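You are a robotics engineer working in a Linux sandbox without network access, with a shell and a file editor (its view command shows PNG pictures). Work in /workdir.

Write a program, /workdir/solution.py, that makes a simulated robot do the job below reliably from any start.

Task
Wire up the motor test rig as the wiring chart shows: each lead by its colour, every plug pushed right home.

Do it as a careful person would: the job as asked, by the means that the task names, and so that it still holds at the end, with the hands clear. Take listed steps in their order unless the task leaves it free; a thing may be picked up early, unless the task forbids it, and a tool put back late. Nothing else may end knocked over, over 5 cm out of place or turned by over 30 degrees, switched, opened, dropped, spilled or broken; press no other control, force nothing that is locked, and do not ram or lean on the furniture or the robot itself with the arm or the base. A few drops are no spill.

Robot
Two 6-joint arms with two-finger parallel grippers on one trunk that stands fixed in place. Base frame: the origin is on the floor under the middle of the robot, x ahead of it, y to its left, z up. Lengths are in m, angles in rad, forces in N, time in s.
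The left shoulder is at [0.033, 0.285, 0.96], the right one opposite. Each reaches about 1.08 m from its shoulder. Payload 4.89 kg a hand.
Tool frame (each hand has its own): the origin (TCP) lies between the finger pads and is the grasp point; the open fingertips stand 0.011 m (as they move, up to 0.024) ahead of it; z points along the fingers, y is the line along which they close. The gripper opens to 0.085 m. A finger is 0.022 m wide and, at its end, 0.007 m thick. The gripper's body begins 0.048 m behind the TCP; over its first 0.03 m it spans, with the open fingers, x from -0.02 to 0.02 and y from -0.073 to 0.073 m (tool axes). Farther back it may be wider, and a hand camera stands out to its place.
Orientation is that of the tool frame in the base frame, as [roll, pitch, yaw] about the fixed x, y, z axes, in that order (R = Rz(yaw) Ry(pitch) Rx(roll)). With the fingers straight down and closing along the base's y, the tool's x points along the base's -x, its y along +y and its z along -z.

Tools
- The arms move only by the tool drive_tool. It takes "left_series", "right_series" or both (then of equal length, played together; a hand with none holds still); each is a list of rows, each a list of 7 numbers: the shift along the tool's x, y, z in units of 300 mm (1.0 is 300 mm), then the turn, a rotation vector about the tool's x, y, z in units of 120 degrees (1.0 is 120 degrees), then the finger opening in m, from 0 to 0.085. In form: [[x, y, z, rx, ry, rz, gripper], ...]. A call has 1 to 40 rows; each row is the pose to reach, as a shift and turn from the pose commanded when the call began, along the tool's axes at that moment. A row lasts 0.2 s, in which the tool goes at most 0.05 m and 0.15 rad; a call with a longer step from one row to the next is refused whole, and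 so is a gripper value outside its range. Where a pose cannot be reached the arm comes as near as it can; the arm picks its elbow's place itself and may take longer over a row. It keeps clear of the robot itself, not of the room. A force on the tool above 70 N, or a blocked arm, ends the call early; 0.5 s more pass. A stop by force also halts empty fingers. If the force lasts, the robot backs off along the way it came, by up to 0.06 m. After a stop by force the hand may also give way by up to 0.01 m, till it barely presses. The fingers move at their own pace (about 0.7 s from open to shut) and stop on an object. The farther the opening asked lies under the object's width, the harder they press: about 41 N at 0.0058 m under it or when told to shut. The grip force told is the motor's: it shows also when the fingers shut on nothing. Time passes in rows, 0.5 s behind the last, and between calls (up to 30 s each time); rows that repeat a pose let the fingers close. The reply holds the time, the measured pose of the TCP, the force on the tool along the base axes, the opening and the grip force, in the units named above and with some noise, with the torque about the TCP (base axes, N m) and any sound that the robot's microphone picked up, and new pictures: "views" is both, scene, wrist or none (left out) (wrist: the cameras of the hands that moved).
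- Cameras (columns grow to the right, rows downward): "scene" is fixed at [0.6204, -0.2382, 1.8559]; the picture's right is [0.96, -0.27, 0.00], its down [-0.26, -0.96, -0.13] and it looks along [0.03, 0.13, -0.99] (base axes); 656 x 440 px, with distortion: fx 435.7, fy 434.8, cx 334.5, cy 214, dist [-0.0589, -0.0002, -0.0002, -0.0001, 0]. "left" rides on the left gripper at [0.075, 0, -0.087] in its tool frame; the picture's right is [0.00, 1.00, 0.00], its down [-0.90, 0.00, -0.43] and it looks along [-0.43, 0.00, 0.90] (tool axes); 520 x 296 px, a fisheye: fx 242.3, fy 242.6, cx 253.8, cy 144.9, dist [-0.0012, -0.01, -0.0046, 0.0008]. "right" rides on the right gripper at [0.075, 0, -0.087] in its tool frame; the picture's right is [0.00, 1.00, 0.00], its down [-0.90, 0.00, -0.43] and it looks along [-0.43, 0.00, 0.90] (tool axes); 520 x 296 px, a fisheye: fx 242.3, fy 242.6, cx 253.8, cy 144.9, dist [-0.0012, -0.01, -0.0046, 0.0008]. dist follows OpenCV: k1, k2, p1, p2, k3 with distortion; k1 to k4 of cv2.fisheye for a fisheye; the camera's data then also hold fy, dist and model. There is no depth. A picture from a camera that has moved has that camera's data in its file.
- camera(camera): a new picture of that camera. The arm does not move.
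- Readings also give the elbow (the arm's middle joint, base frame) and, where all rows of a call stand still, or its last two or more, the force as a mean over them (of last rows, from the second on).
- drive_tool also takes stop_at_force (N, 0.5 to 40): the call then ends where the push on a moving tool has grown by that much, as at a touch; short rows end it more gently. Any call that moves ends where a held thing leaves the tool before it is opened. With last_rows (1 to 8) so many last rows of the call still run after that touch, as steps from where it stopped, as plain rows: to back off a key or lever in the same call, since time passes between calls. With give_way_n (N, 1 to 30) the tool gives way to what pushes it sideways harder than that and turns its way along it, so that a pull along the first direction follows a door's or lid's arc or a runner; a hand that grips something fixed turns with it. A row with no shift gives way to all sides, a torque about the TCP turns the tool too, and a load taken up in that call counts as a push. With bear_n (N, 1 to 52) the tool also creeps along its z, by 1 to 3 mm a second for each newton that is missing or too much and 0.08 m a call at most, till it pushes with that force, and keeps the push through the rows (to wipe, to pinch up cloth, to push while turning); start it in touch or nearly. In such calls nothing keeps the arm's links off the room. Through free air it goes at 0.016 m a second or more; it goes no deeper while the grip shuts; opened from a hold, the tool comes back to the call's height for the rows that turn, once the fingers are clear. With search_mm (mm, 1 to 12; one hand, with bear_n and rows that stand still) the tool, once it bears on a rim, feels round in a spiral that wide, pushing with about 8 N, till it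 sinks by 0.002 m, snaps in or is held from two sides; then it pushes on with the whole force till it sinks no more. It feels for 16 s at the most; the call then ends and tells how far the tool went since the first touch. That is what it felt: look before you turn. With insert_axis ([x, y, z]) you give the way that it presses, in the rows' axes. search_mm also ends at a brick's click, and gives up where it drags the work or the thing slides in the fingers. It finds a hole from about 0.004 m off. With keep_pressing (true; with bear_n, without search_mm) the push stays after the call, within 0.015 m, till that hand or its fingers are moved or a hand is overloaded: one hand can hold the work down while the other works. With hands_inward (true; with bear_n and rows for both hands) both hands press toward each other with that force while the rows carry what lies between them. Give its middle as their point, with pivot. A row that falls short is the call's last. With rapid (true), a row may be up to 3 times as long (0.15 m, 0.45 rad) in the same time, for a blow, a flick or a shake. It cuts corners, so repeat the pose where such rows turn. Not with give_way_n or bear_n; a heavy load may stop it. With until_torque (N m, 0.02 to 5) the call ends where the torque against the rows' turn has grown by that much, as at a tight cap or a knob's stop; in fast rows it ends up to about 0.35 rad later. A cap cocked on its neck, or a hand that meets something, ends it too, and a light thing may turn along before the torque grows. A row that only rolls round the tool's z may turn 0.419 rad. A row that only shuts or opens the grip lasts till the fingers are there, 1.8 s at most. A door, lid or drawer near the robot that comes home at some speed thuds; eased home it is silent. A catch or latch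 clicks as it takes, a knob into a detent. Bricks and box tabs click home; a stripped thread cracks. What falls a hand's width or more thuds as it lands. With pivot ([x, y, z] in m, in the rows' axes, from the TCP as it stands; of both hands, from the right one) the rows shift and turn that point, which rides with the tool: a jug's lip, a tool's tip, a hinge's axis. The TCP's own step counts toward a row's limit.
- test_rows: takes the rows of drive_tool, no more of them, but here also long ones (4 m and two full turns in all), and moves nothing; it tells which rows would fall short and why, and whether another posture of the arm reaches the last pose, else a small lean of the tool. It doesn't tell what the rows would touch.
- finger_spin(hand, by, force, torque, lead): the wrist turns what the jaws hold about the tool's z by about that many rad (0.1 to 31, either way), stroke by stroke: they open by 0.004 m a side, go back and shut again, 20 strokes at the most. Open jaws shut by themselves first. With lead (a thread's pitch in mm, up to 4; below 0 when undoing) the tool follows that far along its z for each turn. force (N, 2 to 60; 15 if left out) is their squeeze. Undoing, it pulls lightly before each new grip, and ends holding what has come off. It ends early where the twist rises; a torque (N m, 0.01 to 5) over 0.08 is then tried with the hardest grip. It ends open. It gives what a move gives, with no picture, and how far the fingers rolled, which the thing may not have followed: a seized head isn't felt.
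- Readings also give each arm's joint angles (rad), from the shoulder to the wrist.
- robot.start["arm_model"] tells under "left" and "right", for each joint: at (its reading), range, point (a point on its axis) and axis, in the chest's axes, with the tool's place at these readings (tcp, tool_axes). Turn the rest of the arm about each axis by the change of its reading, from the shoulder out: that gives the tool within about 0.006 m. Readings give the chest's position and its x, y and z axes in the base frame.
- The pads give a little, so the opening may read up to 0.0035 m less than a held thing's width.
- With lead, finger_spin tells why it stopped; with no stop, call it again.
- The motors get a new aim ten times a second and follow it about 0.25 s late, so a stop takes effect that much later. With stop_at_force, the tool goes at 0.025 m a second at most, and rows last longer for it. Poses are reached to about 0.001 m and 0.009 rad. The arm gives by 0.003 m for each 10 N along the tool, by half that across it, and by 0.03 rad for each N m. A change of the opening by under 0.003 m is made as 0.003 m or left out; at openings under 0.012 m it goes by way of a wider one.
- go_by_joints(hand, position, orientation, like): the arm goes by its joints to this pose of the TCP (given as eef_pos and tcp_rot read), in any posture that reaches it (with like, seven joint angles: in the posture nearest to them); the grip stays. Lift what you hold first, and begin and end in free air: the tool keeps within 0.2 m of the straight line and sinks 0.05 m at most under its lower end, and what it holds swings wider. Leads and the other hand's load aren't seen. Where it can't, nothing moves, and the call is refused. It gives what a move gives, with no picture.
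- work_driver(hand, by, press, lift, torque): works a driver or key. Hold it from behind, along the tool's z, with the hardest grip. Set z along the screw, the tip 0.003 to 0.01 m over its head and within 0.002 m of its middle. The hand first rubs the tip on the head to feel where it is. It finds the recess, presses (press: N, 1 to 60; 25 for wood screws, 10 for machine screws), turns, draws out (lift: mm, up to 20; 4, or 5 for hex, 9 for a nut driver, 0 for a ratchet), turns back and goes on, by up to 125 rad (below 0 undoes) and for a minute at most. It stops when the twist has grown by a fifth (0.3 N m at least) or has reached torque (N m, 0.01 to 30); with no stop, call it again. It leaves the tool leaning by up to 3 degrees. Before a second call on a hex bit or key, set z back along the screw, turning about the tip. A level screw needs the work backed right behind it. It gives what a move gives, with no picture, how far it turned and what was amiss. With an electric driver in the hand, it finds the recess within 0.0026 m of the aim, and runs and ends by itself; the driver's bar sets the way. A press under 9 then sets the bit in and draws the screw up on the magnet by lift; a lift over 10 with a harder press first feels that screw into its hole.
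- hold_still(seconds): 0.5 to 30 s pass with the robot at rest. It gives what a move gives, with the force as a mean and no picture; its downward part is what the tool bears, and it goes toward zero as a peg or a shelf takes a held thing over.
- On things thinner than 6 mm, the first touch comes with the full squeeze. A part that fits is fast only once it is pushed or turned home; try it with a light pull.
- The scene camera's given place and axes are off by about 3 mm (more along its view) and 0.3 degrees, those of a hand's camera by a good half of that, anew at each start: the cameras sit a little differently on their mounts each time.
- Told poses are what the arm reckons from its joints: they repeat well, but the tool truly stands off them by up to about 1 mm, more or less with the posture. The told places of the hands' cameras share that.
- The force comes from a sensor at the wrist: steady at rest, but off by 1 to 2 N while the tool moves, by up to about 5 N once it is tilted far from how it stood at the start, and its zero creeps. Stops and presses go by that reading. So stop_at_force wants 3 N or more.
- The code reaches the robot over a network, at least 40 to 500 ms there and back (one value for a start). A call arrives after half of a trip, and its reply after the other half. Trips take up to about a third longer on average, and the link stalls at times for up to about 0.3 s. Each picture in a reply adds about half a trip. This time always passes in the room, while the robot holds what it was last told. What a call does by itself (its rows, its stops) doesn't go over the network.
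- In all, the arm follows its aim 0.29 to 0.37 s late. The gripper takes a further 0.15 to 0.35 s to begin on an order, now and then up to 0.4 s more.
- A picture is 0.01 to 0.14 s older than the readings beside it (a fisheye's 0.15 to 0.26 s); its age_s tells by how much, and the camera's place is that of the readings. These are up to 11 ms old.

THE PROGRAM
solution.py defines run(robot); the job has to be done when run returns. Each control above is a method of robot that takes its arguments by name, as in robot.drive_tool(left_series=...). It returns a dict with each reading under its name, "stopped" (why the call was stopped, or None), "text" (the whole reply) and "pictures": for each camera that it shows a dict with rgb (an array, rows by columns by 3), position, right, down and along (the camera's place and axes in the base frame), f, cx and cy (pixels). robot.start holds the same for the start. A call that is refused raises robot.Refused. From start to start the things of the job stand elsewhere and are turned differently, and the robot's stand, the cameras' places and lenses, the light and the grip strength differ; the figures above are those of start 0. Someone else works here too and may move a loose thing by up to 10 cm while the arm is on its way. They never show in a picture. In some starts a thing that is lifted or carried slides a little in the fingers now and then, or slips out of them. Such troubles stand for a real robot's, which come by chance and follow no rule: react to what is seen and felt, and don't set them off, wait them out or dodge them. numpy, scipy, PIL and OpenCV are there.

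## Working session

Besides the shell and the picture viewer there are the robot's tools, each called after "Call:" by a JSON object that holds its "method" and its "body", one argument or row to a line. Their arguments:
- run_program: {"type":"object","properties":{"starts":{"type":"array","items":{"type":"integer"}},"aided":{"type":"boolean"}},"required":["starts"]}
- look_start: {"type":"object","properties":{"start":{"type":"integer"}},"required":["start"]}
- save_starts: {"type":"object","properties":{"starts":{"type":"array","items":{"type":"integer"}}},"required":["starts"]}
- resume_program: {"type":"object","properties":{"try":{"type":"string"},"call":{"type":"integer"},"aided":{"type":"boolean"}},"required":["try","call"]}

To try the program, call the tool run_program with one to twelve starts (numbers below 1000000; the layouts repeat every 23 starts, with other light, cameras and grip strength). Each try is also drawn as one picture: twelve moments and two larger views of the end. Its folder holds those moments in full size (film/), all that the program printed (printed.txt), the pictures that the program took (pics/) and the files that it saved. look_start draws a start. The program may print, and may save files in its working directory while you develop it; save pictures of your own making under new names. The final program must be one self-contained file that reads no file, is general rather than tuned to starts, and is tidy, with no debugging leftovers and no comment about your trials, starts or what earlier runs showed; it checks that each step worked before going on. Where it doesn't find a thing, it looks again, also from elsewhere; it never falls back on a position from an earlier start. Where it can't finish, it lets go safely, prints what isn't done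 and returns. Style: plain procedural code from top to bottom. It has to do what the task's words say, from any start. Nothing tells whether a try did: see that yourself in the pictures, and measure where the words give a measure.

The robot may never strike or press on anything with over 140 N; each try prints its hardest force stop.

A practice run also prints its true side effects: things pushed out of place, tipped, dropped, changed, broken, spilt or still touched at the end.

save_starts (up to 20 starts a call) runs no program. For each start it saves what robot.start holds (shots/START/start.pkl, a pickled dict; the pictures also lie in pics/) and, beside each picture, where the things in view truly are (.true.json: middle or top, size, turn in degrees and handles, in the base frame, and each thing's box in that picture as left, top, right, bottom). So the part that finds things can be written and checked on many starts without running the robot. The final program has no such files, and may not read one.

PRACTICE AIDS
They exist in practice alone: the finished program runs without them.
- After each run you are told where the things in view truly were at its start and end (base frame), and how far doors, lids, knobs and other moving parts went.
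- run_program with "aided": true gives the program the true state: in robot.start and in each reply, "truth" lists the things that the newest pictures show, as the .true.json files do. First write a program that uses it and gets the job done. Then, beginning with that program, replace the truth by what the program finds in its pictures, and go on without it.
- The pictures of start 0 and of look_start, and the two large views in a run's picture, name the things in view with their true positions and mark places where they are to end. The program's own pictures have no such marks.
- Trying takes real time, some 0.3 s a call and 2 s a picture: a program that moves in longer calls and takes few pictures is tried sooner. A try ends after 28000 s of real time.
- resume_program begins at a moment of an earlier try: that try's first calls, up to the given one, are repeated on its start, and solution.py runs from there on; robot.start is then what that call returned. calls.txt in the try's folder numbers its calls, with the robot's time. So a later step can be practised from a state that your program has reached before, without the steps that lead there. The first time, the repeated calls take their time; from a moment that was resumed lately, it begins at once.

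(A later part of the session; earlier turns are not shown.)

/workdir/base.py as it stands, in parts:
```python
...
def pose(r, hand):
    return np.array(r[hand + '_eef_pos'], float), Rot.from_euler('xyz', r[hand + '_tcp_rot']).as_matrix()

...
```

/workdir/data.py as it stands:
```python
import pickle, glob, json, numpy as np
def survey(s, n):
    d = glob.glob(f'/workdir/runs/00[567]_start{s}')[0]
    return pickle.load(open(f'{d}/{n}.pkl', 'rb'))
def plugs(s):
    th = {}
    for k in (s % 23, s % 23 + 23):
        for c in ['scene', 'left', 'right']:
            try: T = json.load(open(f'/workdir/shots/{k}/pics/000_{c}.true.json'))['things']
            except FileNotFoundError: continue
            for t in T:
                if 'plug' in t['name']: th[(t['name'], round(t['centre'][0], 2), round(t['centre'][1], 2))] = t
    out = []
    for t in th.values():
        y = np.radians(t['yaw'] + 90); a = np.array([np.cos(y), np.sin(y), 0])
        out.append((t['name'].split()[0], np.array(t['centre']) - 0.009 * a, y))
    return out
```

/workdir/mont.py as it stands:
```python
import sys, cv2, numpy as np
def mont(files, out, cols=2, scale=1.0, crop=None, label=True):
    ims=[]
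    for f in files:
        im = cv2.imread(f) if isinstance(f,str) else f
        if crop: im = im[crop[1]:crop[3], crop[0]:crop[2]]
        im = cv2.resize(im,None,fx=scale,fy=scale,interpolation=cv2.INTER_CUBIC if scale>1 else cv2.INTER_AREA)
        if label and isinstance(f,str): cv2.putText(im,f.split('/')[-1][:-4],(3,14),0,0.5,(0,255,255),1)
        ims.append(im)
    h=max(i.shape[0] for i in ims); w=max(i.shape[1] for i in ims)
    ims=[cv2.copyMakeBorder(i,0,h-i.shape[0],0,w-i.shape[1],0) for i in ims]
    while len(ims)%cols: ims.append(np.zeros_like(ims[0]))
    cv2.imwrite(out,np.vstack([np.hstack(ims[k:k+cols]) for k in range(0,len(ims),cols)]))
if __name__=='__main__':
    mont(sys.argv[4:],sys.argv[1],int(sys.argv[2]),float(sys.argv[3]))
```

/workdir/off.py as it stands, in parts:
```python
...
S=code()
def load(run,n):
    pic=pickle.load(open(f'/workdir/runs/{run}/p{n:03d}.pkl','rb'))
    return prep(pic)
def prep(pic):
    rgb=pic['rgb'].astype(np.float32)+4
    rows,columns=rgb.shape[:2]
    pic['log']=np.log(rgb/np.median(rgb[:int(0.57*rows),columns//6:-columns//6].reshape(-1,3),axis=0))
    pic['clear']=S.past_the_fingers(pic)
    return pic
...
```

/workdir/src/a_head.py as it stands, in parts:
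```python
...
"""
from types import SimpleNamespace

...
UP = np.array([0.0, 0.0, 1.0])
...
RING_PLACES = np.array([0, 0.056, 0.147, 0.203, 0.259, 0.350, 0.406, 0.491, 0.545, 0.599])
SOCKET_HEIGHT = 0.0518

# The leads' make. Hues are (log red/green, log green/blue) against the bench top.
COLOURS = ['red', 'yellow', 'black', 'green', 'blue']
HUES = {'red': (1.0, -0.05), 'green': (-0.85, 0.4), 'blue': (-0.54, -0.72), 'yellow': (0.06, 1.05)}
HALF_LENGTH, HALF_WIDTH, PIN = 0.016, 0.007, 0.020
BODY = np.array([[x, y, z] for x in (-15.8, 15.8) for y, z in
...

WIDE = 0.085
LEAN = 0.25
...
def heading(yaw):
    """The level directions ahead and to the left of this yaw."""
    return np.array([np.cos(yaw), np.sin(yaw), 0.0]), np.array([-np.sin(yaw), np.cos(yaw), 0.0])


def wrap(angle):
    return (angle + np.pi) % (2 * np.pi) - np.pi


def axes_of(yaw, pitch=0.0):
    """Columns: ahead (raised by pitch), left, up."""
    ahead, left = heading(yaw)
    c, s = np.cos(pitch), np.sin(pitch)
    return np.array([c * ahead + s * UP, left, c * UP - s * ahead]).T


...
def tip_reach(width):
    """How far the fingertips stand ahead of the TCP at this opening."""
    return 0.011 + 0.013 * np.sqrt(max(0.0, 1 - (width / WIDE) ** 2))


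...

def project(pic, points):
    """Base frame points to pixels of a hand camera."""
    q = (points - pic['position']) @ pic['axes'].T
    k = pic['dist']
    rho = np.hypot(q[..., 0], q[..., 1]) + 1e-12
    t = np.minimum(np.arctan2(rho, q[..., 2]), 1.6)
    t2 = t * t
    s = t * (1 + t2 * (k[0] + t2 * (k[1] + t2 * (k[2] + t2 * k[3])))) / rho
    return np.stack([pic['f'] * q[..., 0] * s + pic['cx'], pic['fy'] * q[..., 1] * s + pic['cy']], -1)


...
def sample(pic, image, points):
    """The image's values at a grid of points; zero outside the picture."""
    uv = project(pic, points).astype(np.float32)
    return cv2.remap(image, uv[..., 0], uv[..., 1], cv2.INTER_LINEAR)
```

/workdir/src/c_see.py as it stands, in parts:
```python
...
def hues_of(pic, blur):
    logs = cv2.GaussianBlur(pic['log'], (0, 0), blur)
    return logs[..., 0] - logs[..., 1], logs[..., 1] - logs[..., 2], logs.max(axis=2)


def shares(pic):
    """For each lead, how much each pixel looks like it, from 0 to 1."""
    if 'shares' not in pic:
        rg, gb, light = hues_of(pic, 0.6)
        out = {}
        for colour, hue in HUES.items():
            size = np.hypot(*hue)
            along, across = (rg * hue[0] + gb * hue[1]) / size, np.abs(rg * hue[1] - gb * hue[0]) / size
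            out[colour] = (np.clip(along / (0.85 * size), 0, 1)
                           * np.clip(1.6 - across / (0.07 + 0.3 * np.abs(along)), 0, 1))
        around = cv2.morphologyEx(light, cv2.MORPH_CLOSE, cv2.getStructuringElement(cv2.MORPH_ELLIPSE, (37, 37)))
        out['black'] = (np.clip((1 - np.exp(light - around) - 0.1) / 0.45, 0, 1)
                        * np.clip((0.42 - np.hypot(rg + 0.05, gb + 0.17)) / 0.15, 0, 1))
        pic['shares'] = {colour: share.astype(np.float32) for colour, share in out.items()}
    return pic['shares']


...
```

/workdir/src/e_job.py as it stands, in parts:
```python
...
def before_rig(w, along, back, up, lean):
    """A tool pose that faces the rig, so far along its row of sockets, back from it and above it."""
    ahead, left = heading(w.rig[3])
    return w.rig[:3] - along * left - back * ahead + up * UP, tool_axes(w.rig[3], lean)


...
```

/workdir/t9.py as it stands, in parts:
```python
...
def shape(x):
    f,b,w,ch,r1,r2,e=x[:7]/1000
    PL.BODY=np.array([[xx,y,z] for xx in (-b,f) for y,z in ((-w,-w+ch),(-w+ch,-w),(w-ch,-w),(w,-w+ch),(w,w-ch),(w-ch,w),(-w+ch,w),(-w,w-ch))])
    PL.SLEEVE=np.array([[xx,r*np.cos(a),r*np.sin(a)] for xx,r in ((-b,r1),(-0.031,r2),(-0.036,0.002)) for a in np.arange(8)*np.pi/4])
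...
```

```bash
cd /workdir && python3 - <<'EOF'
s=open('src/a_head.py').read()
a=s.index("HALF_LENGTH, HALF_WIDTH"); b=s.index("WIDE = 0.085")
s=s[:a]+'''HALF_LENGTH, HALF_WIDTH, PIN, CORD_LENGTH = 0.017, 0.007, 0.018, 0.44


def box(*spans):
    return np.array(list(product(*spans)), float)


def cone(*rings):
    return np.array([[x, r * np.cos(a), r * np.sin(a)] for x, r in rings for a in np.arange(8) * np.pi / 4])


# A plug's parts as the corners of convex solids, x along its pin.
BODY = np.array([corner + 0.0033 * np.sign(corner) * out / np.linalg.norm(out)
                 for corner in box((-0.0147, 0.014), (-0.0038, 0.0038), (-0.0038, 0.0038))
                 for out in box((0, 1), (0, 1), (0, 1))[1:]])
SLEEVE = cone((-0.017, 0.0054), (-0.031, 0.003))
NOSE = cone((0.019, 0.0035), (0.037, 0.0035))
TAIL = cone((-0.032, 0.005), (-0.046, 0.011))

'''+s[b:]
s=s.replace("from types import SimpleNamespace","from itertools import product\nfrom types import SimpleNamespace")
open('src/a_head.py','w').write(s)
s=open('src/c_see.py').read()
s=s.replace("np.clip((1 - np.exp(light - around) - 0.1) / 0.45, 0, 1)","np.clip((0.8 - np.exp(light - around)) / 0.36, 0, 1)")
open('src/c_see.py','w').write(s)
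EOF
cat > src/d_plug.py <<'EOF'
# ---------------------------------------------------------------- the plugs

def placed(plug, part):
    return plug[:3] + part @ axes_of(*plug[3:]).T


def outside_by(pic, corners, pixels):
    """How many pixels these lie outside the outline of a convex solid."""
    uv = cv2.convexHull(project(pic, corners).astype(np.float32))[:, 0].astype(float)
    t = np.roll(uv, -1, axis=0) - uv
    n = np.c_[t[:, 1], -t[:, 0]] / (np.linalg.norm(t, axis=1)[:, None] + 1e-9)
    return (n @ pixels.T - np.sum(n * uv, axis=1)[:, None]).max(axis=0)


def off_plug(pic, plug, pixels):
    return np.minimum(outside_by(pic, placed(plug, BODY), pixels), outside_by(pic, placed(plug, SLEEVE), pixels))


def plug_pixels(pic, colour, plug, margin):
    """The pixels round a plug, their share of its colour, and their weight (low where another lead covers them)."""
    rows, columns = pic['clear'].shape
    scale = pic['f'] / np.linalg.norm(plug[:3] - pic['position'])
    u, v = project(pic, plug[:3])
    r = 1.3 * scale * (0.035 + margin)
    us, vs = np.meshgrid(np.arange(max(0, int(u - r)), min(columns, int(u + r))),
                         np.arange(max(0, int(v - r)), min(rows, int(v + r))))
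    pixels = np.c_[us.ravel(), vs.ravel()][pic['clear'][vs.ravel(), us.ravel()]]
    off = off_plug(pic, plug, pixels)
    ends = np.minimum(outside_by(pic, placed(plug, NOSE), pixels), outside_by(pic, placed(plug, TAIL), pixels))
    pixels = pixels[(off < margin * scale + 1.5) & ((ends > 0.5) | (off < 0) | (margin > 0.01))]
    at = pixels[:, 1], pixels[:, 0]
    other = np.max([shares(pic)[c][at] for c in HUES if c != colour], axis=0)
    return pixels, shares(pic)[colour][at], np.clip(1.3 - 2 * other, 0.15, 1)


def fit_plug(pics, colour, guess, spread):
    """The plug's pose whose outline fits these pictures, and the overlap in each.

    spread: how far it may lie from the guess, along its own axes and in yaw and pitch.
    """
    unit = np.diag([0.001, 0.001, 0.001, 0.03, 0.03])
    prior = 0.7 * np.diag(unit) / spread
    unit[:3, :3] *= 0
    unit[:3, :3] += 0.001 * axes_of(guess[3]).T
    x = np.zeros(5)
    for margin, soft in ((0.007, 1.2), (0.005, 0.65)):
        views = [(pic, *plug_pixels(pic, colour, guess + x @ unit, margin)) for pic in pics]

        def drawn(x, pic, pixels):
            return 0.5 - 0.5 * np.tanh(off_plug(pic, guess + x @ unit, pixels) / (2 * soft))

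        def misfit(x):
            return np.concatenate([(drawn(x, pic, pixels) - share) * weight
                                   for pic, pixels, share, weight in views] + [prior * x])

        def slopes(x):
            here = misfit(x)
            return np.array([(misfit(x + 0.05 * e) - here) / 0.05 for e in np.eye(5)]).T

        x = x + least_squares(lambda d: misfit(x + d), np.zeros(5), lambda d: slopes(x + d),
                              max_nfev=12, ftol=1e-3, x_scale=3.0).x
    overlaps = [np.minimum(drawn(x, pic, pixels), share) @ weight
                / max(np.maximum(drawn(x, pic, pixels), share) @ weight, 50)
                for pic, pixels, share, weight in views]
    return guess + x @ unit, min(overlaps)


def behind_rig(rig, eye, points):
    """Which points on the bench are hidden from the eye by the rig."""
    ahead, left = heading(rig[3])
    hidden = np.zeros(points.shape[:-1], bool)
    for up in (0.0, 0.02, 0.04, 0.06, 0.08):
        q = points + (eye - points) * (up / np.maximum(eye[2] - points[..., 2:], 1e-3)) - rig[:3]
        hidden |= (q @ ahead > -0.002) & (np.abs(q @ left + RING_PLACES[-1] / 2) < 0.335)
    return hidden


def on_bench(pic, plug):
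    """Whether bare bench top shows on most sides of this place."""
    turns = np.arange(16) * np.pi / 8
    ring = plug[:3] + 0.028 * np.c_[np.cos(turns), np.sin(turns), 0 * turns]
    logs = sample(pic, pic['log'], ring[None])[0]
    return np.mean((logs.mean(axis=1) > -0.75) & (np.ptp(logs, axis=1) < 0.3)) >= 0.55


def plug_at(pic, colour, place):
    """The lying plug that best explains the blot at this place, and its overlap."""
    pixels, share, weight = plug_pixels(pic, colour, np.r_[place, 0, 0], 0.025)
    trials = [np.r_[place + shift * heading(yaw)[0], yaw, 0]
              for yaw in np.arange(-12, 12) * np.pi / 12 for shift in (-0.004, 0.002, 0.008)]
    trials.sort(key=lambda t: -(share - 0.5) * weight @ (off_plug(pic, t, pixels) < 0))
    other_way = next(t for t in trials if np.cos(t[3] - trials[0][3]) < 0)
    fits = [fit_plug([pic], colour, t, [0.02, 0.02, 0.0003, 1, 0.01]) for t in (trials[0], other_way)]
    return max(fits, key=lambda fit: fit[1])


def find_plugs(pic, colour, rig):
    """The loose plugs of this colour in a picture, as (pose, overlap)."""
    cell = 0.002
    ahead, left = heading(rig[3])
    a, b = np.meshgrid(np.arange(-0.42, 0.2, cell), np.arange(-0.9, 0.3, cell))
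    grid = rig[:3] + (HALF_WIDTH - SOCKET_HEIGHT) * UP + a[..., None] * ahead + b[..., None] * left
    seen = sample(pic, shares(pic)[colour] * pic['clear'], grid) > 0.5
    sight = pic['position'] - grid
    seen &= ~behind_rig(rig, pic['position'], grid) & (np.linalg.norm(sight, axis=2) < 1.8 * sight[..., 2])
    depth = cell * cv2.GaussianBlur(cv2.distanceTransform(seen.astype(np.uint8), cv2.DIST_L2, 5), (0, 0), 2.5)
    peaks = (depth > 0.0032) & (depth < 0.014) & (depth >= cv2.dilate(depth, np.ones((11, 11))))
    found = []
    for place in [p for p in grid[peaks][np.argsort(-depth[peaks])] if on_bench(pic, p)][:6]:
        plug, overlap = plug_at(pic, colour, place)
        if overlap > 0.55 and all(np.linalg.norm(plug[:3] - p[:3]) > 0.012 for p, _ in found):
            found.append((plug, overlap))
    return found


EOF
cat >> off.py <<'EOF'
def old(s,name,hand):
    import data
    from scipy.spatial.transform import Rotation
    d=data.survey(s,name); pic=dict(d['pictures'][hand])
    u,_,vt=np.linalg.svd([pic['right'],pic['down'],pic['along']]); pic['axes']=u@vt
    pic['tool']=np.array(d[hand+'_eef_pos']),Rotation.from_euler('xyz',d[hand+'_tcp_rot']).as_matrix(); pic['width']=d[hand+'_gripper_width']
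    pic['position']=np.array(pic['position'])
    return prep(pic)
RIGS=pickle.load(open('/workdir/rigs.pkl','rb'))
EOF
cat > t13.py <<'EOF'
from off import *
import data,time,collections
stat=collections.defaultdict(list); t0=time.time()
for s in range(1,24):
    T=data.plugs(s)
    for hand in S.HANDS:
        pic=old(s,'top',hand)
        for c in S.COLOURS:
            F=S.find_plugs(pic,c,RIGS[s])
            Tc=[t for t in T if t[0]==c]
            for p,ov in F:
                t=min(Tc,key=lambda t:np.linalg.norm(t[1]-p[:3]))
                e=S.axes_of(t[2]).T@(p[:3]-t[1])*1000; ey=np.degrees(S.wrap(p[3]-t[2]))
                if np.linalg.norm(e)>8 or abs(ey)>15: print('bad',s,hand,c,p.round(3),round(ov,2),e.round(0),round(ey))
                else: stat[c].append([*e[:2],ey,ov])
            for t in Tc:
                d=pic['position']-t[1]
                if np.linalg.norm(d)<1.5*d[2] and not any(np.linalg.norm(t[1]-p[:3])<.008 for p,_ in F): print('miss',s,hand,c,t[1].round(3))
for c,v in stat.items(): v=np.array(v); print(c,len(v),v.mean(0).round(2),v.std(0).round(2),np.sort(v[:,3])[:4].round(2))
print(time.time()-t0)
EOF
OMP_NUM_THREADS=1 python3 t13.py
```

```text
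bad 1 left black [ 8.630e-01  4.640e-01  7.480e-01 -1.293e+00 -1.000e-03] 0.59 [-192.  391.    1.] -37
bad 1 left black [ 0.551 -0.107  0.748 -0.307 -0.001] 0.56 [ -97. -181.    1.] 19
bad 1 left black [0.56  0.2   0.748 1.569 0.   ] 0.59 [-274.   -3.    1.] 127
bad 1 right black [ 0.552 -0.401  0.748 -0.052 -0.   ] 0.67 [  81. -415.    1.] 34
bad 1 right black [ 0.555 -0.362  0.748 -0.201 -0.   ] 0.64 [  60. -382.    1.] 26
bad 2 left black [ 5.600e-01  2.050e-01  7.470e-01 -1.751e+00  1.000e-03] 0.64 [-181.  251.    0.] -103
bad 2 right black [ 0.552 -0.4    0.747 -0.072  0.   ] 0.61 [-208. -288.    0.] -5
bad 3 left black [ 0.561 -0.116  0.747 -1.683  0.   ] 0.74 [-235.    8.    0.] -108
bad 3 right black [ 5.610e-01 -1.570e-01  7.470e-01 -1.609e+00 -1.000e-03] 0.66 [-244.  -32.    0.] -104
bad 4 left black [ 0.861  0.465  0.749 -1.853 -0.   ] 0.6 [251. 404.   2.] -125
bad 5 left black [ 8.650e-01  4.600e-01  7.470e-01 -1.449e+00 -1.000e-03] 0.6 [172. 479.  -0.] -93
bad 5 right black [ 0.553 -0.401  0.747 -0.1    0.   ] 0.59 [-293. -236.   -0.] -17
bad 6 left black [ 8.620e-01  4.670e-01  7.470e-01 -1.348e+00 -1.000e-03] 0.62 [141. 465.  -0.] -80
bad 6 left black [5.600e-01 2.390e-01 7.470e-01 1.667e+00 1.000e-03] 0.72 [-173.  253.   -0.] 93
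bad 6 left black [ 5.410e-01  2.140e-01  7.470e-01 -1.388e+00 -1.000e-03] 0.82 [-193.  229.   -0.] -83
bad 6 right black [ 0.561 -0.279  0.747 -1.715  0.   ] 0.64 [-200. -193.   -0.] -101
bad 6 right black [ 0.552 -0.186  0.747 -0.086 -0.   ] 0.59 [-203.  -99.   -0.] -8
bad 7 left black [ 0.545 -0.105  0.746 -0.238 -0.001] 0.58 [-199.   25.   -1.] -40
bad 7 left black [ 0.86   0.466  0.746 -1.542  0.   ] 0.65 [335. 400.  -1.] -114
bad 8 right black [ 0.56  -0.272  0.746 -1.621 -0.   ] 0.73 [-249.  -91.   -1.] -104
bad 8 right black [ 0.551 -0.416  0.746 -0.193 -0.   ] 0.67 [-285. -230.   -1.] -22
bad 8 right black [ 0.544 -0.299  0.746 -1.411  0.   ] 0.7 [-270. -114.   -1.] -92
bad 10 left black [ 8.620e-01  4.700e-01  7.460e-01 -1.223e+00 -1.000e-03] 0.57 [328. 322.  -1.] -98
bad 11 left black [ 0.561 -0.228  0.749 -1.473  0.   ] 0.62 [ -98. -227.    2.] -58
bad 11 right black [ 5.580e-01 -2.300e-01  7.490e-01  1.607e+00  1.000e-03] 0.6 [-100. -230.    2.] 118
bad 11 right black [ 0.54  -0.268  0.749  2.172  0.   ] 0.78 [-100. -272.    2.] 150
bad 12 left black [ 8.620e-01  4.660e-01  7.480e-01 -1.392e+00 -1.000e-03] 0.63 [308. 426.   1.] -103
bad 13 left black [ 0.859  0.415  0.748  1.795 -0.   ] 0.66 [ 95. 471.   1.] 100
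bad 13 right black [ 0.551 -0.416  0.748 -0.122 -0.   ] 0.7 [-257. -271.    1.] -10
bad 14 left black [ 0.863  0.413  0.746  1.572 -0.   ] 0.64 [125. 393.  -1.] 88
bad 14 left black [ 5.610e-01 -1.690e-01  7.460e-01 -1.709e+00  1.000e-03] 0.66 [-189. -113.   -1.] -97
bad 14 right black [ 5.620e-01 -1.840e-01  7.460e-01  1.636e+00  1.000e-03] 0.64 [-188. -129.   -1.] 95
bad 14 right black [ 0.554 -0.416  0.746 -0.118 -0.   ] 0.69 [-191. -360.   -1.] -6
bad 15 left black [0.559 0.209 0.746 1.571 0.   ] 0.55 [-140.  287.   -1.] 78
bad 15 left black [ 0.864  0.413  0.745 -1.761  0.   ] 0.62 [200. 423.  -2.] -113
bad 15 right black [ 0.556 -0.417  0.745 -0.07  -0.   ] 0.62 [-275. -254.   -2.] -16
bad 16 left black [0.56  0.168 0.747 1.672 0.   ] 0.63 [-314.  153.    0.] 119
bad 16 left black [ 0.863  0.414  0.747  1.581 -0.   ] 0.63 [-131.  498.   -0.] 114
bad 17 left black [ 0.862  0.462  0.746 -1.868  0.   ] 0.63 [ 84. 492.  -1.] -110
bad 18 left black [0.861 0.416 0.747 1.648 0.   ] 0.64 [ 22. 536.   0.] 99
bad 18 right black [ 0.552 -0.416  0.747 -0.193 -0.   ] 0.66 [-213. -247.    0.] -6
bad 18 right black [ 0.685 -0.633  0.747 -3.025 -0.   ] 0.65 [ -62. -452.    0.] -168
bad 19 left black [ 8.620e-01  4.160e-01  7.460e-01 -1.453e+00 -1.000e-03] 0.64 [143. 401.  -1.] -92
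bad 19 right black [ 0.554 -0.418  0.746 -0.157 -0.   ] 0.64 [-288. -301.   -1.] -18
bad 20 left black [ 0.863  0.464  0.749 -1.861 -0.   ] 0.65 [110. 527.   2.] -113
bad 20 left black [0.539 0.044 0.749 1.137 0.   ] 0.72 [-256.  144.    2.] 59
bad 20 left black [ 5.630e-01  2.700e-02  7.490e-01 -1.655e+00  1.000e-03] 0.74 [-234.  124.    2.] -101
bad 20 right black [ 0.556 -0.397  0.749 -0.074  0.   ] 0.59 [-232. -267.    2.] -1
bad 21 left black [ 8.650e-01  4.650e-01  7.480e-01 -1.563e+00 -1.000e-03] 0.61 [259. 413.   1.] -110
bad 21 left black [ 0.518 -0.105  0.748  0.33  -0.   ] 0.65 [-261.   -5.    1.] -1
bad 21 right black [ 0.551 -0.402  0.748 -0.101  0.   ] 0.6 [-333. -222.    1.] -26
bad 22 left black [ 0.558 -0.145  0.746  1.712  0.   ] 0.58 [-195.    8.   -1.] 71
bad 22 right black [ 5.59e-01 -1.51e-01  7.46e-01  1.73e+00  1.00e-03] 0.59 [-197.    3.   -1.] 72
bad 22 right black [ 0.551 -0.417  0.746 -0.18  -0.   ] 0.67 [-325. -158.   -1.] -37
bad 23 left black [ 0.562  0.14   0.747 -1.651 -0.   ] 0.75 [-327.  214.    0.] -76
bad 23 right black [ 0.565 -0.431  0.747 -1.65   0.   ] 0.79 [-138. -253.    0.] -76
red 60 [-1.14 -0.29  0.55  0.92] [1.74 1.94 1.23 0.02] [0.85 0.87 0.87 0.88]
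yellow 92 [-1.35 -0.6   1.01  0.87] [1.63 1.87 1.46 0.05] [0.7  0.71 0.72 0.74]
black 92 [-1.33 -0.48 -0.12  0.82] [1.61 1.91 1.19 0.02] [0.76 0.77 0.77 0.77]
green 92 [-1.18 -0.78 -0.84  0.89] [1.68 1.92 1.41 0.04] [0.75 0.76 0.77 0.79]
blue 62 [-1.01 -1.09 -0.9   0.92] [1.44 1.9  0.96 0.02] [0.85 0.88 0.88 0.88]
26.612796545028687
```

```bash
cd /workdir && cat > t14.py <<'EOF'
from off import *
from mont import mont
ims=[]
for s in (1,6,11,18):
    for hand in S.HANDS:
        pic=old(s,'top',hand)
        rg,gb,light=S.hues_of(pic,1.5)
        ims.append(pic['rgb'][...,::-1])
        ims.append(cv2.applyColorMap(np.clip(np.hypot(rg,gb)/0.25*255,0,255).astype(np.uint8),cv2.COLORMAP_JET))
mont(ims,'tmp/a.png',4,0.75)
EOF
python3 t14.py
```

```text
(no output)
```

View /workdir/tmp/a.png

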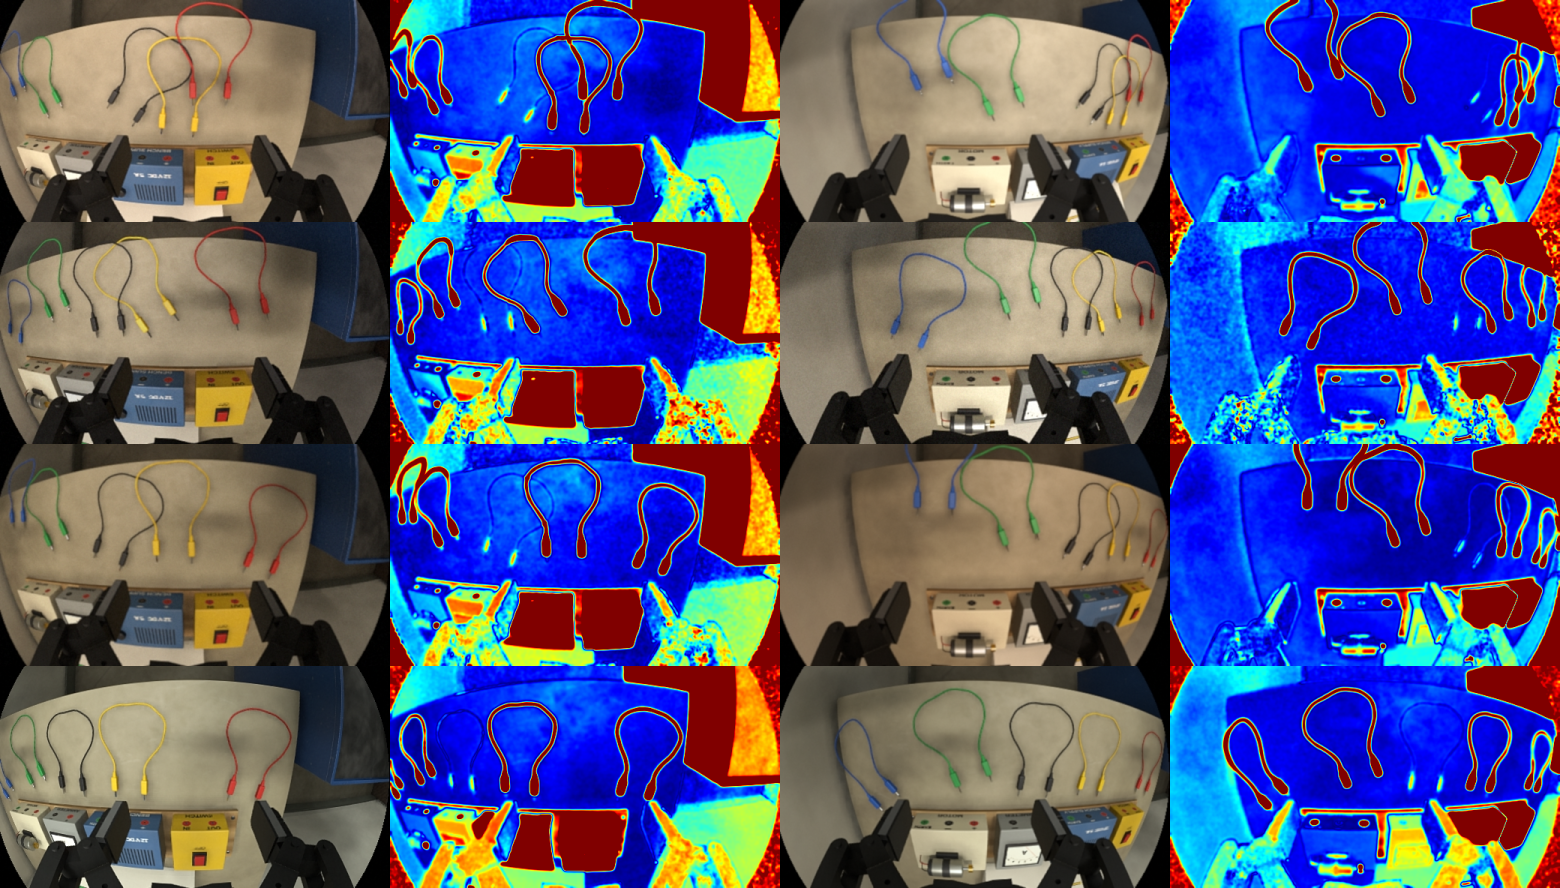

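```bash
cd /workdir && python3 - <<'EOF'
import json,pickle,numpy as np
R=pickle.load(open('rigs.pkl','rb'))
for s in (5,):
    T=json.load(open(f'shots/{s}/pics/000_scene.true.json'))['things']
    print(R[s])
    for t in T:
        if 'plug' not in t['name']: print({k:v for k,v in t.items() if k!='box'})
import data
np.set_printoptions(precision=2,suppress=True,linewidth=200)
for s in range(1,24):
    P=sorted(data.plugs(s),key=lambda p:(['red','yellow','black','green','blue'].index(p[0]),-p[1][1]))
    print(s,round(R[s][1],2),' '.join(f"{p[0][0] if p[0]!='black' else 'k'}({R[s][1]-p[1][1]:.2f},{0.8614-p[1][0]:.2f},{np.degrees(p[2]):.0f})" for p in P))
EOF
```

```text
[8.63075186e-01 2.45147851e-01 7.91351990e-01 4.69903523e-04]
{'name': 'red lead', 'centre': [0.56, 0.277, 0.736], 'corners': [[0.648, 0.318, 0.747], [0.522, 0.343, 0.731], [0.526, 0.209, 0.732], [0.652, 0.246, 0.747]], 'top_z': 0.747}
{'name': 'yellow lead', 'centre': [0.654, 0.026, 0.744], 'corners': [[0.726, 0.093, 0.747], [0.594, 0.069, 0.742], [0.637, -0.049, 0.745], [0.752, 0.025, 0.747]], 'top_z': 0.747}
{'name': 'black lead', 'centre': [0.672, -0.099, 0.745], 'corners': [[0.752, -0.046, 0.747], [0.616, -0.05, 0.742], [0.648, -0.17, 0.747], [0.769, -0.118, 0.747]], 'top_z': 0.747}
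{'name': 'green lead', 'centre': [0.67, -0.203, 0.743], 'corners': [[0.646, -0.133, 0.742], [0.613, -0.25, 0.742], [0.746, -0.265, 0.747], [0.768, -0.196, 0.747]], 'top_z': 0.747}
{'name': 'blue lead', 'centre': [0.71, -0.496, 0.743], 'corners': [[0.787, -0.436, 0.747], [0.645, -0.464, 0.742], [0.691, -0.573, 0.742], [0.807, -0.505, 0.747]], 'top_z': 0.747}
1 0.25 r(0.02,0.14,-2) r(0.09,0.14,1) y(0.09,0.06,-6) y(0.16,0.07,-7) k(0.21,0.08,-37) k(0.27,0.12,-37) g(0.44,0.13,25) g(0.51,0.10,25) b(0.59,0.18,21) b(0.66,0.16,21)
2 0.25 r(-0.09,0.18,23) r(-0.02,0.15,23) y(0.15,0.12,19) y(0.22,0.10,17) k(0.28,0.11,3) k(0.35,0.11,1) g(0.41,0.12,28) g(0.47,0.08,28) b(0.64,0.13,17) b(0.71,0.10,17)
3 0.25 r(-0.06,0.18,37) r(-0.01,0.14,36) y(0.10,0.09,-29) y(0.16,0.12,-28) k(0.25,0.08,12) k(0.32,0.07,12) g(0.37,0.13,-15) g(0.44,0.15,-15) b(0.62,0.14,35) b(0.68,0.10,35)
4 0.25 r(-0.10,0.14,-33) r(-0.04,0.18,-33) y(0.09,0.06,-14) y(0.16,0.08,-14) k(0.25,0.11,19) k(0.31,0.07,20) g(0.38,0.11,-35) g(0.44,0.16,-37) b(0.54,0.10,-9) b(0.61,0.11,-9)
5 0.25 r(-0.07,0.19,3) r(-0.00,0.18,3) y(0.14,0.11,25) y(0.21,0.08,22) k(0.29,0.08,10) k(0.36,0.07,11) g(0.45,0.07,-18) g(0.52,0.09,-18) b(0.67,0.05,16) b(0.74,0.03,16)
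6 0.25 r(-0.06,0.15,20) r(0.01,0.13,20) y(0.14,0.15,32) y(0.20,0.11,32) k(0.25,0.12,3) k(0.32,0.11,3) g(0.40,0.18,21) g(0.47,0.15,21) b(0.65,0.07,-27) b(0.72,0.10,-27)
7 0.25 r(-0.05,0.09,-34) r(0.01,0.13,-34) y(0.13,0.08,2) y(0.20,0.08,2) k(0.29,0.13,26) k(0.35,0.10,26) g(0.47,0.13,29) g(0.54,0.09,29) b(0.59,0.07,-7) b(0.66,0.08,-7)
8 0.2 r(-0.08,0.12,-31) r(-0.02,0.16,-31) y(0.14,0.10,19) y(0.20,0.08,19) k(0.26,0.09,11) k(0.34,0.07,11) g(0.43,0.14,10) g(0.50,0.13,10) b(0.57,0.07,-19) b(0.64,0.09,-19)
9 0.25 r(-0.09,0.16,16) r(-0.02,0.14,16) y(0.10,0.09,14) y(0.17,0.07,14) k(0.32,0.07,6) k(0.39,0.06,7) g(0.45,0.08,-23) g(0.51,0.10,-17) b(0.63,0.10,20) b(0.70,0.07,20)
10 0.25 r(-0.12,0.11,12) r(-0.05,0.10,13) y(0.03,0.07,-3) y(0.10,0.07,-2) k(0.22,0.14,28) k(0.28,0.10,28) g(0.41,0.16,25) g(0.47,0.13,24) b(0.57,0.08,-25) b(0.63,0.11,-25)
11 0.25 r(-0.10,0.06,-15) r(-0.04,0.08,-15) y(0.09,0.11,2) y(0.17,0.11,-1) k(0.25,0.08,-26) k(0.31,0.11,-26) g(0.41,0.16,22) g(0.48,0.13,22) b(0.58,0.21,-3) b(0.65,0.21,-3)
12 0.25 r(-0.09,0.13,-10) r(-0.02,0.14,-10) y(0.14,0.13,39) y(0.20,0.09,40) k(0.29,0.12,23) k(0.36,0.09,22) g(0.48,0.08,9) g(0.55,0.07,9) b(0.68,0.01,-20) b(0.74,0.03,-20)
13 0.2 r(-0.17,0.03,3) r(-0.10,0.03,3) y(0.14,0.08,-29) y(0.20,0.11,-29) k(0.26,0.07,3) k(0.33,0.07,3) g(0.40,0.10,10) g(0.47,0.09,10) b(0.59,0.10,5) b(0.66,0.09,5)
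14 0.2 r(-0.09,0.06,-24) r(-0.02,0.09,-24) y(0.03,0.10,12) y(0.10,0.08,6) k(0.18,0.11,2) k(0.26,0.11,-1) g(0.39,0.13,-26) g(0.45,0.17,-31) b(0.66,0.10,38) b(0.71,0.06,38)
15 0.2 r(-0.06,0.15,15) r(0.01,0.14,14) y(0.09,0.10,8) y(0.16,0.09,3) k(0.24,0.11,12) k(0.31,0.09,12) g(0.44,0.08,11) g(0.51,0.06,11) b(0.58,0.08,-33) b(0.64,0.12,-32)
16 0.2 r(-0.08,0.18,30) r(-0.02,0.15,31) y(0.04,0.11,14) y(0.11,0.09,14) k(0.29,0.07,-23) k(0.36,0.10,-23) g(0.43,0.06,-12) g(0.50,0.08,-12) b(0.65,0.16,27) b(0.71,0.13,27)
17 0.25 r(-0.05,0.11,-36) r(0.01,0.15,-36) y(0.12,0.12,24) y(0.19,0.09,24) k(0.28,0.06,3) k(0.35,0.05,3) g(0.42,0.12,5) g(0.49,0.12,5) b(0.62,0.09,25) b(0.69,0.06,25)
18 0.2 r(-0.12,0.05,-11) r(-0.05,0.06,-11) y(0.15,0.07,-6) y(0.22,0.07,-6) k(0.31,0.07,-5) k(0.39,0.08,-5) g(0.46,0.11,21) g(0.53,0.08,21) b(0.69,0.06,39) b(0.74,0.02,39)
19 0.2 r(-0.11,0.08,2) r(-0.04,0.07,3) y(0.04,0.07,-20) y(0.11,0.10,-21) k(0.20,0.08,9) k(0.27,0.07,9) g(0.42,0.08,-24) g(0.48,0.11,-25) b(0.64,0.18,39) b(0.69,0.14,39)
20 0.25 r(-0.04,0.10,5) r(0.04,0.09,5) y(0.15,0.15,21) y(0.22,0.13,26) k(0.32,0.05,6) k(0.39,0.06,-3) g(0.47,0.10,-3) g(0.54,0.10,-7) b(0.62,0.10,-32) b(0.68,0.14,-31)
21 0.25 r(-0.15,0.08,19) r(-0.09,0.06,19) y(0.06,0.07,-15) y(0.12,0.09,-17) k(0.26,0.10,20) k(0.32,0.07,20) g(0.39,0.15,-24) g(0.45,0.18,-24) b(0.51,0.07,-35) b(0.57,0.12,-35)
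22 0.2 r(-0.08,0.08,-19) r(-0.02,0.10,-19) y(0.07,0.10,-19) y(0.14,0.13,-19) k(0.26,0.13,27) k(0.33,0.09,27) g(0.41,0.16,-27) g(0.47,0.19,-27) b(0.65,0.08,-5) b(0.72,0.08,-5)
23 0.15 r(-0.05,0.16,26) r(0.01,0.13,26) y(0.14,0.10,29) y(0.20,0.06,30) k(0.32,0.06,-19) k(0.38,0.08,-19) g(0.41,0.19,10) g(0.48,0.18,10) b(0.58,0.13,-17) b(0.65,0.15,-17)
```

```bash
cd /workdir && python3 - <<'EOF'
s=open('src/a_head.py').read()
s=s.replace('''SOCKET_HEIGHT = 0.0518
''','''SOCKET_HEIGHT = 0.0518
BENCH_DEPTH, BENCH_SPAN = 0.285, (-0.19, 0.775)
''')
s=s.replace('''WIDE = 0.085
LEAN = 0.25
''','''WIDE, AJAR = 0.085, 0.026
LEANS = (0.25, 0.45, 0.1, 0.6)
''')
s=s.replace('''def project(pic, points):''','''def before_rig(rig, along, back, up):
    """The point so far along the row of sockets, back from it and above the bench."""
    ahead, left = heading(rig[3])
    along, back, up = (np.asarray(v)[..., None] for v in (along, back, up))
    return rig[:3] - along * left - back * ahead + (up - SOCKET_HEIGHT) * UP


def from_rig(rig, points):
    """The reverse: along, back and up of these points."""
    ahead, left = heading(rig[3])
    return (rig[:3] - points) @ left, (rig[:3] - points) @ ahead, points[..., 2] - rig[2] + SOCKET_HEIGHT


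def in_socket(rig, index, depth=PIN):
    """The pose of a plug whose pin is so deep in this socket."""
    return np.r_[before_rig(rig, RING_PLACES[index], HALF_LENGTH + PIN - depth, SOCKET_HEIGHT), rig[3], 0]


def project(pic, points):''')
open('src/a_head.py','w').write(s)

s=open('src/d_plug.py').read()
a=s.index("def behind_rig"); b=s.index("def plug_at")
s=s[:a]+'''def hide(pic, rig, plugged):
    """A copy of the picture in which the rig and the plugs in these sockets count as unseen."""
    mask = pic['clear'].astype(np.uint8)
    solids = [before_rig(rig, *box((along, along + 0.033), (-0.1, 0.002), (0.012, 0.08)).T)
              for along in -0.03 + 0.033 * np.arange(20)]
    solids += [placed(in_socket(rig, i), box((-0.033, 0.02), (-0.0095, 0.0095), (-0.0095, 0.0095))) for i in plugged]
    for corners in solids:
        cv2.fillConvexPoly(mask, cv2.convexHull(project(pic, corners).round().astype(np.int32)), 0)
    return dict(pic, shares=shares(pic), clear=mask > 0)


'''+s[b:]
a=s.index("def find_plugs")
s=s[:a]+'''def bench_grid(rig, cell, up):
    return before_rig(rig, *np.meshgrid(np.arange(*BENCH_SPAN, cell), np.arange(-0.1, BENCH_DEPTH, cell)), up)


def find_plugs(pic, colour, rig):
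    """The loose plugs of this colour in a picture, as (pose, overlap)."""
    cell = 0.002
    grid = bench_grid(rig, cell, HALF_WIDTH)
    own = sample(pic, shares(pic)[colour] * pic['clear'], grid) > 0.5
    covered = sample(pic, lead_share(pic), grid) > 0.4
    seen = own | covered & (cv2.morphologyEx(own.astype(np.uint8), cv2.MORPH_CLOSE, np.ones((5, 5))) > 0)
    sight = pic['position'] - grid
    seen &= np.linalg.norm(sight, axis=2) < 1.8 * sight[..., 2]
    depth = cell * cv2.GaussianBlur(cv2.distanceTransform(seen.astype(np.uint8), cv2.DIST_L2, 5), (0, 0), 2.5)
    peaks = (depth > 0.003) & (depth < 0.014) & (depth >= cv2.dilate(depth, np.ones((11, 11))))
    fits = [plug_at(pic, colour, place) for place in grid[peaks][np.argsort(-depth[peaks])][:5]]
    return [(plug, overlap) for plug, overlap in fits if overlap > 0.6]


def loose_plugs(pics, colour, rig):
    """The loose plugs of this colour in these pictures, the plainest first."""
    plugs = []
    for plug, _ in sorted((f for pic in pics for f in find_plugs(pic, colour, rig)), key=lambda f: -f[1]):
        if all(np.linalg.norm(plug[:3] - p[:3]) > 0.014 for p in plugs):
            plugs.append(np.r_[plug[:3], wrap(plug[3]), 0])
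    return plugs


def gap_at(pic, colour, rig, index):
    """How far the plug in this socket stands out from home; None if there is none."""
    pic = hide(pic, rig, [])
    fits = [fit_plug([pic], colour, in_socket(rig, index, PIN - gap), [0.01, 0.0007, 0.0001, 0.04, 0.005])
            for gap in (0.0, 0.008)]
    plug, overlap = max(fits, key=lambda fit: fit[1])
    return from_rig(rig, plug[:3])[1] - HALF_LENGTH if overlap > 0.6 else None


# ---------------------------------------------------------------- what is in the way

def lead_share(pic, but=None):
    return np.max([share for colour, share in shares(pic).items() if colour != but], axis=0)


def in_all(pics, images, points):
    """Which points show in these images, in every picture that sees them and in one at least."""
    seen = np.array([sample(pic, pic['clear'].astype(np.float32), points) > 0.9 for pic in pics])
    shown = np.array([sample(pic, image, points) > 0.35 for pic, image in zip(pics, images)])
    return np.all(shown | ~seen, axis=0) & np.any(seen, axis=0)


def cords_near(pics, colour, plug):
    """The points that other cords take up round a plug: along it, across it, and above the bench.

    The first picture is the one taken from straight behind the plug.
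    """
    points = box(np.arange(-0.05, 0.0601, 0.0025), np.arange(-0.0225, 0.0226, 0.0025), np.arange(0.002, 0.05, 0.004))
    grid = placed(plug, points - HALF_WIDTH * UP).reshape(19, -1, 3)
    taken = in_all(pics, [lead_share(pic) for pic in pics], grid).ravel()
    foreign = in_all(pics[:1], [lead_share(pics[0], colour)], grid).ravel()
    return points[taken & ((np.abs(points[:, 1]) > 0.011) | foreign & (points[:, 0] < 0.018))]


def clear_of_rig(w, pose, width):
    """Whether the gripper can come straight down to this pose past the rig and the plugs in it."""
    behind = np.arange(0, 0.13, 0.006)
    thick = np.interp(behind, [0.033, 0.036, 0.1, 0.102], [0.011, 0.018, 0.02, 0.04])
    broad = np.minimum(width / 2 + np.interp(behind, [0, 0.012, 0.033, 0.036, 0.07], [0.008, 0.015, 0.015, 0.033, 0.06]),
                       0.075)
    points = np.concatenate([box(np.linspace(-x, x, 5), np.linspace(-y, y, 13), [tip_reach(width) - z])
                             for x, y, z in zip(thick, broad, behind)])
    along, back, up = from_rig(w.rig, pose[0] + points @ pose[1].T)
    rig = (along > -0.06) & (along < RING_PLACES[-1] + 0.05) & (
        (back < 0.017) & (up < 0.017) | (back < 0.004) & (up < 0.084) | (back < -0.02) & (up < 0.13))
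    plugs = [(np.abs(along - RING_PLACES[i]) < 0.011) & (back < 0.052) & (up < SOCKET_HEIGHT + 0.011) for i in w.plugged]
    return not np.any([rig, *plugs])


'''
open('src/d_plug.py','w').write(s)
EOF
cat > src/e_plan.py <<'EOF'
# ---------------------------------------------------------------- the order of work

def cord_between(one, other):
    """Roughly how a lead lies between two plugs."""
    t = np.linspace(0, 1, 60)[:, None]
    a, b = (placed(plug, np.array([[0.017, 0, 0], [-0.031, 0, 0], [-1.031, 0, 0]])) for plug in (one, other))
    apart = b[1] - a[1]
    splay = apart / np.linalg.norm(apart) * max(0.0, 0.5 - 2 * np.linalg.norm(apart))
    for size in np.arange(0.02, 0.32, 0.01):
        curve = ((1 - t) ** 3 * a[1] + 3 * t * (1 - t) ** 2 * (a[1] + size * (a[2] - a[1] - splay))
                 + 3 * t * t * (1 - t) * (b[1] + size * (b[2] - b[1] + splay)) + t ** 3 * b[1])
        if np.linalg.norm(np.diff(curve, axis=0), axis=1).sum() > CORD_LENGTH:
            break
    return np.r_[np.linspace(a[0], a[1], 6), curve, np.linspace(b[1], b[0], 6)]


def pair_up(w, loose):
    """A loose plug for each open socket, so that no lead's ends cross."""
    plugs = {}
    for colour, found in loose.items():
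        sockets = [i for i in open_sockets(w) if w.wiring[i] == colour]
        found = sorted(found[:len(sockets)], key=lambda plug: from_rig(w.rig, plug[:3])[0])
        if len(found) == len(sockets):
            plugs.update(zip(sockets, found))
    return plugs


def next_socket(w, plugs):
    """The socket to fill first, in the order that lays the fewest cords over plugs still to be taken."""
    mate = {i: j for i, j in permutations(range(len(w.wiring)), 2) if w.wiring[i] == w.wiring[j]}

    def end(i, done):
        return plugs[i] if i in plugs and not done else in_socket(w.rig, i)

    @lru_cache(None)
    def covers(i, done, mate_done, j):
        cord = cord_between(end(i, done), end(mate[i], mate_done))
        return np.exp(-(np.linalg.norm((cord - plugs[j][:3])[:, :2], axis=1).min() / 0.03) ** 2)

    def cost(j, left):
        passes = mate[j] in left and (from_rig(w.rig, plugs[mate[j]][:3])[0] - RING_PLACES[j]) * (mate[j] - j) < 0.03
        return 0.3 * passes + sum(covers(i, i not in left, mate[i] not in left, j) for i in mate
                                  if i < mate[i] and j not in (i, mate[i]) and not {i, mate[i]} <= left)

    @lru_cache(None)
    def best(left):
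        return min(((cost(j, left) + best(left - {j})[0], j) for j in left), default=(0, None))

    return best(frozenset(plugs))[1]


def open_sockets(w):
    return [i for i in range(len(w.wiring)) if i not in w.plugged]


EOF
sed -i 's/^from itertools import product/from functools import lru_cache\nfrom itertools import permutations, product/' src/a_head.py
mv src/e_job.py tmp/e_job_v1.py
cat > t15.py <<'EOF'
from off import *
import data,time,types
src=open('src/e_plan.py').read().replace("return best(frozenset(plugs))[1]","""left=frozenset(plugs); out=[]
    while left:
        j=best(left)[1]; out.append((j,round(float(cost(j,left)),1))); left=left-{j}
    return out""")
exec(src,S.__dict__)
W=['yellow','red','red','black','green','yellow','blue','blue','black','green']
for s in range(1,24):
    w=types.SimpleNamespace(rig=RIGS[s],plugged=set(),wiring=W)
    loose={c:[np.r_[p[1],p[2],0] for p in data.plugs(s) if p[0]==c] for c in S.COLOURS}
    t=time.time(); o=S.next_socket(w,S.pair_up(w,loose))
    print(s,' '.join(f'{j}'+(f'({c})' if c>0.1 else '') for j,c in o),round(time.time()-t,1))
EOF
python3 t15.py
```

```text
1 2 9 5(0.9) 3 4 6 8(0.5) 0 1(0.3) 7 0.1
2 8 9 5 3 0 2 1 4(0.2) 6 7 0.1
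3 9 3 4(0.3) 8 5 2 6 0 1 7 0.1
4 3 4 6 7 9 8 0 5 2 1 0.1
5 9 8 5 3 0 2 1 4 6 7 0.1
6 9 8 4 5 3(0.3) 0 2(0.3) 1 6 7 0.1
7 5 3 0 2(0.3) 1 4 6 9 8(0.9) 7 0.1
8 5 3 4 6 9 8(0.8) 0 2 1 7 0.1
9 0 9 3 8 5(0.3) 2 1 4 6 7 0.1
10 8 4 6(0.5) 9(0.2) 3 5 2 7 0 1 0.1
11 9 3 4 8(0.8) 5 2 1 0 6 7 0.1
12 9 8 5 3 0 2 4 6 1 7 0.1
13 8 5 3 0 2 1 4 6 9 7 0.1
14 9 8 4(0.2) 6 3 2 0 1 5 7 0.1
15 6 9 8 5 3 2 0 4(0.3) 1 7 0.1
16 3 9 8 4 5 2 0 1 6 7 0.1
17 0 3 4 6 9(0.2) 8 7 5(0.5) 2 1 0.1
18 9 8 5 4 3(0.3) 0 2 1 6 7 0.1
19 3 9 8 4 5 6 2 0 1 7 0.1
20 0 2(0.4) 9 8 5 4 3(0.4) 1 6(0.3) 7 0.1
21 3 4(0.3) 6 7 9 8 5 2 0 1 0.1
22 3 4 8 9 5 2 0 1 6 7 0.1
23 4 8 5 3(0.3) 6 9(0.2) 0 2(0.4) 1 7 0.1
```

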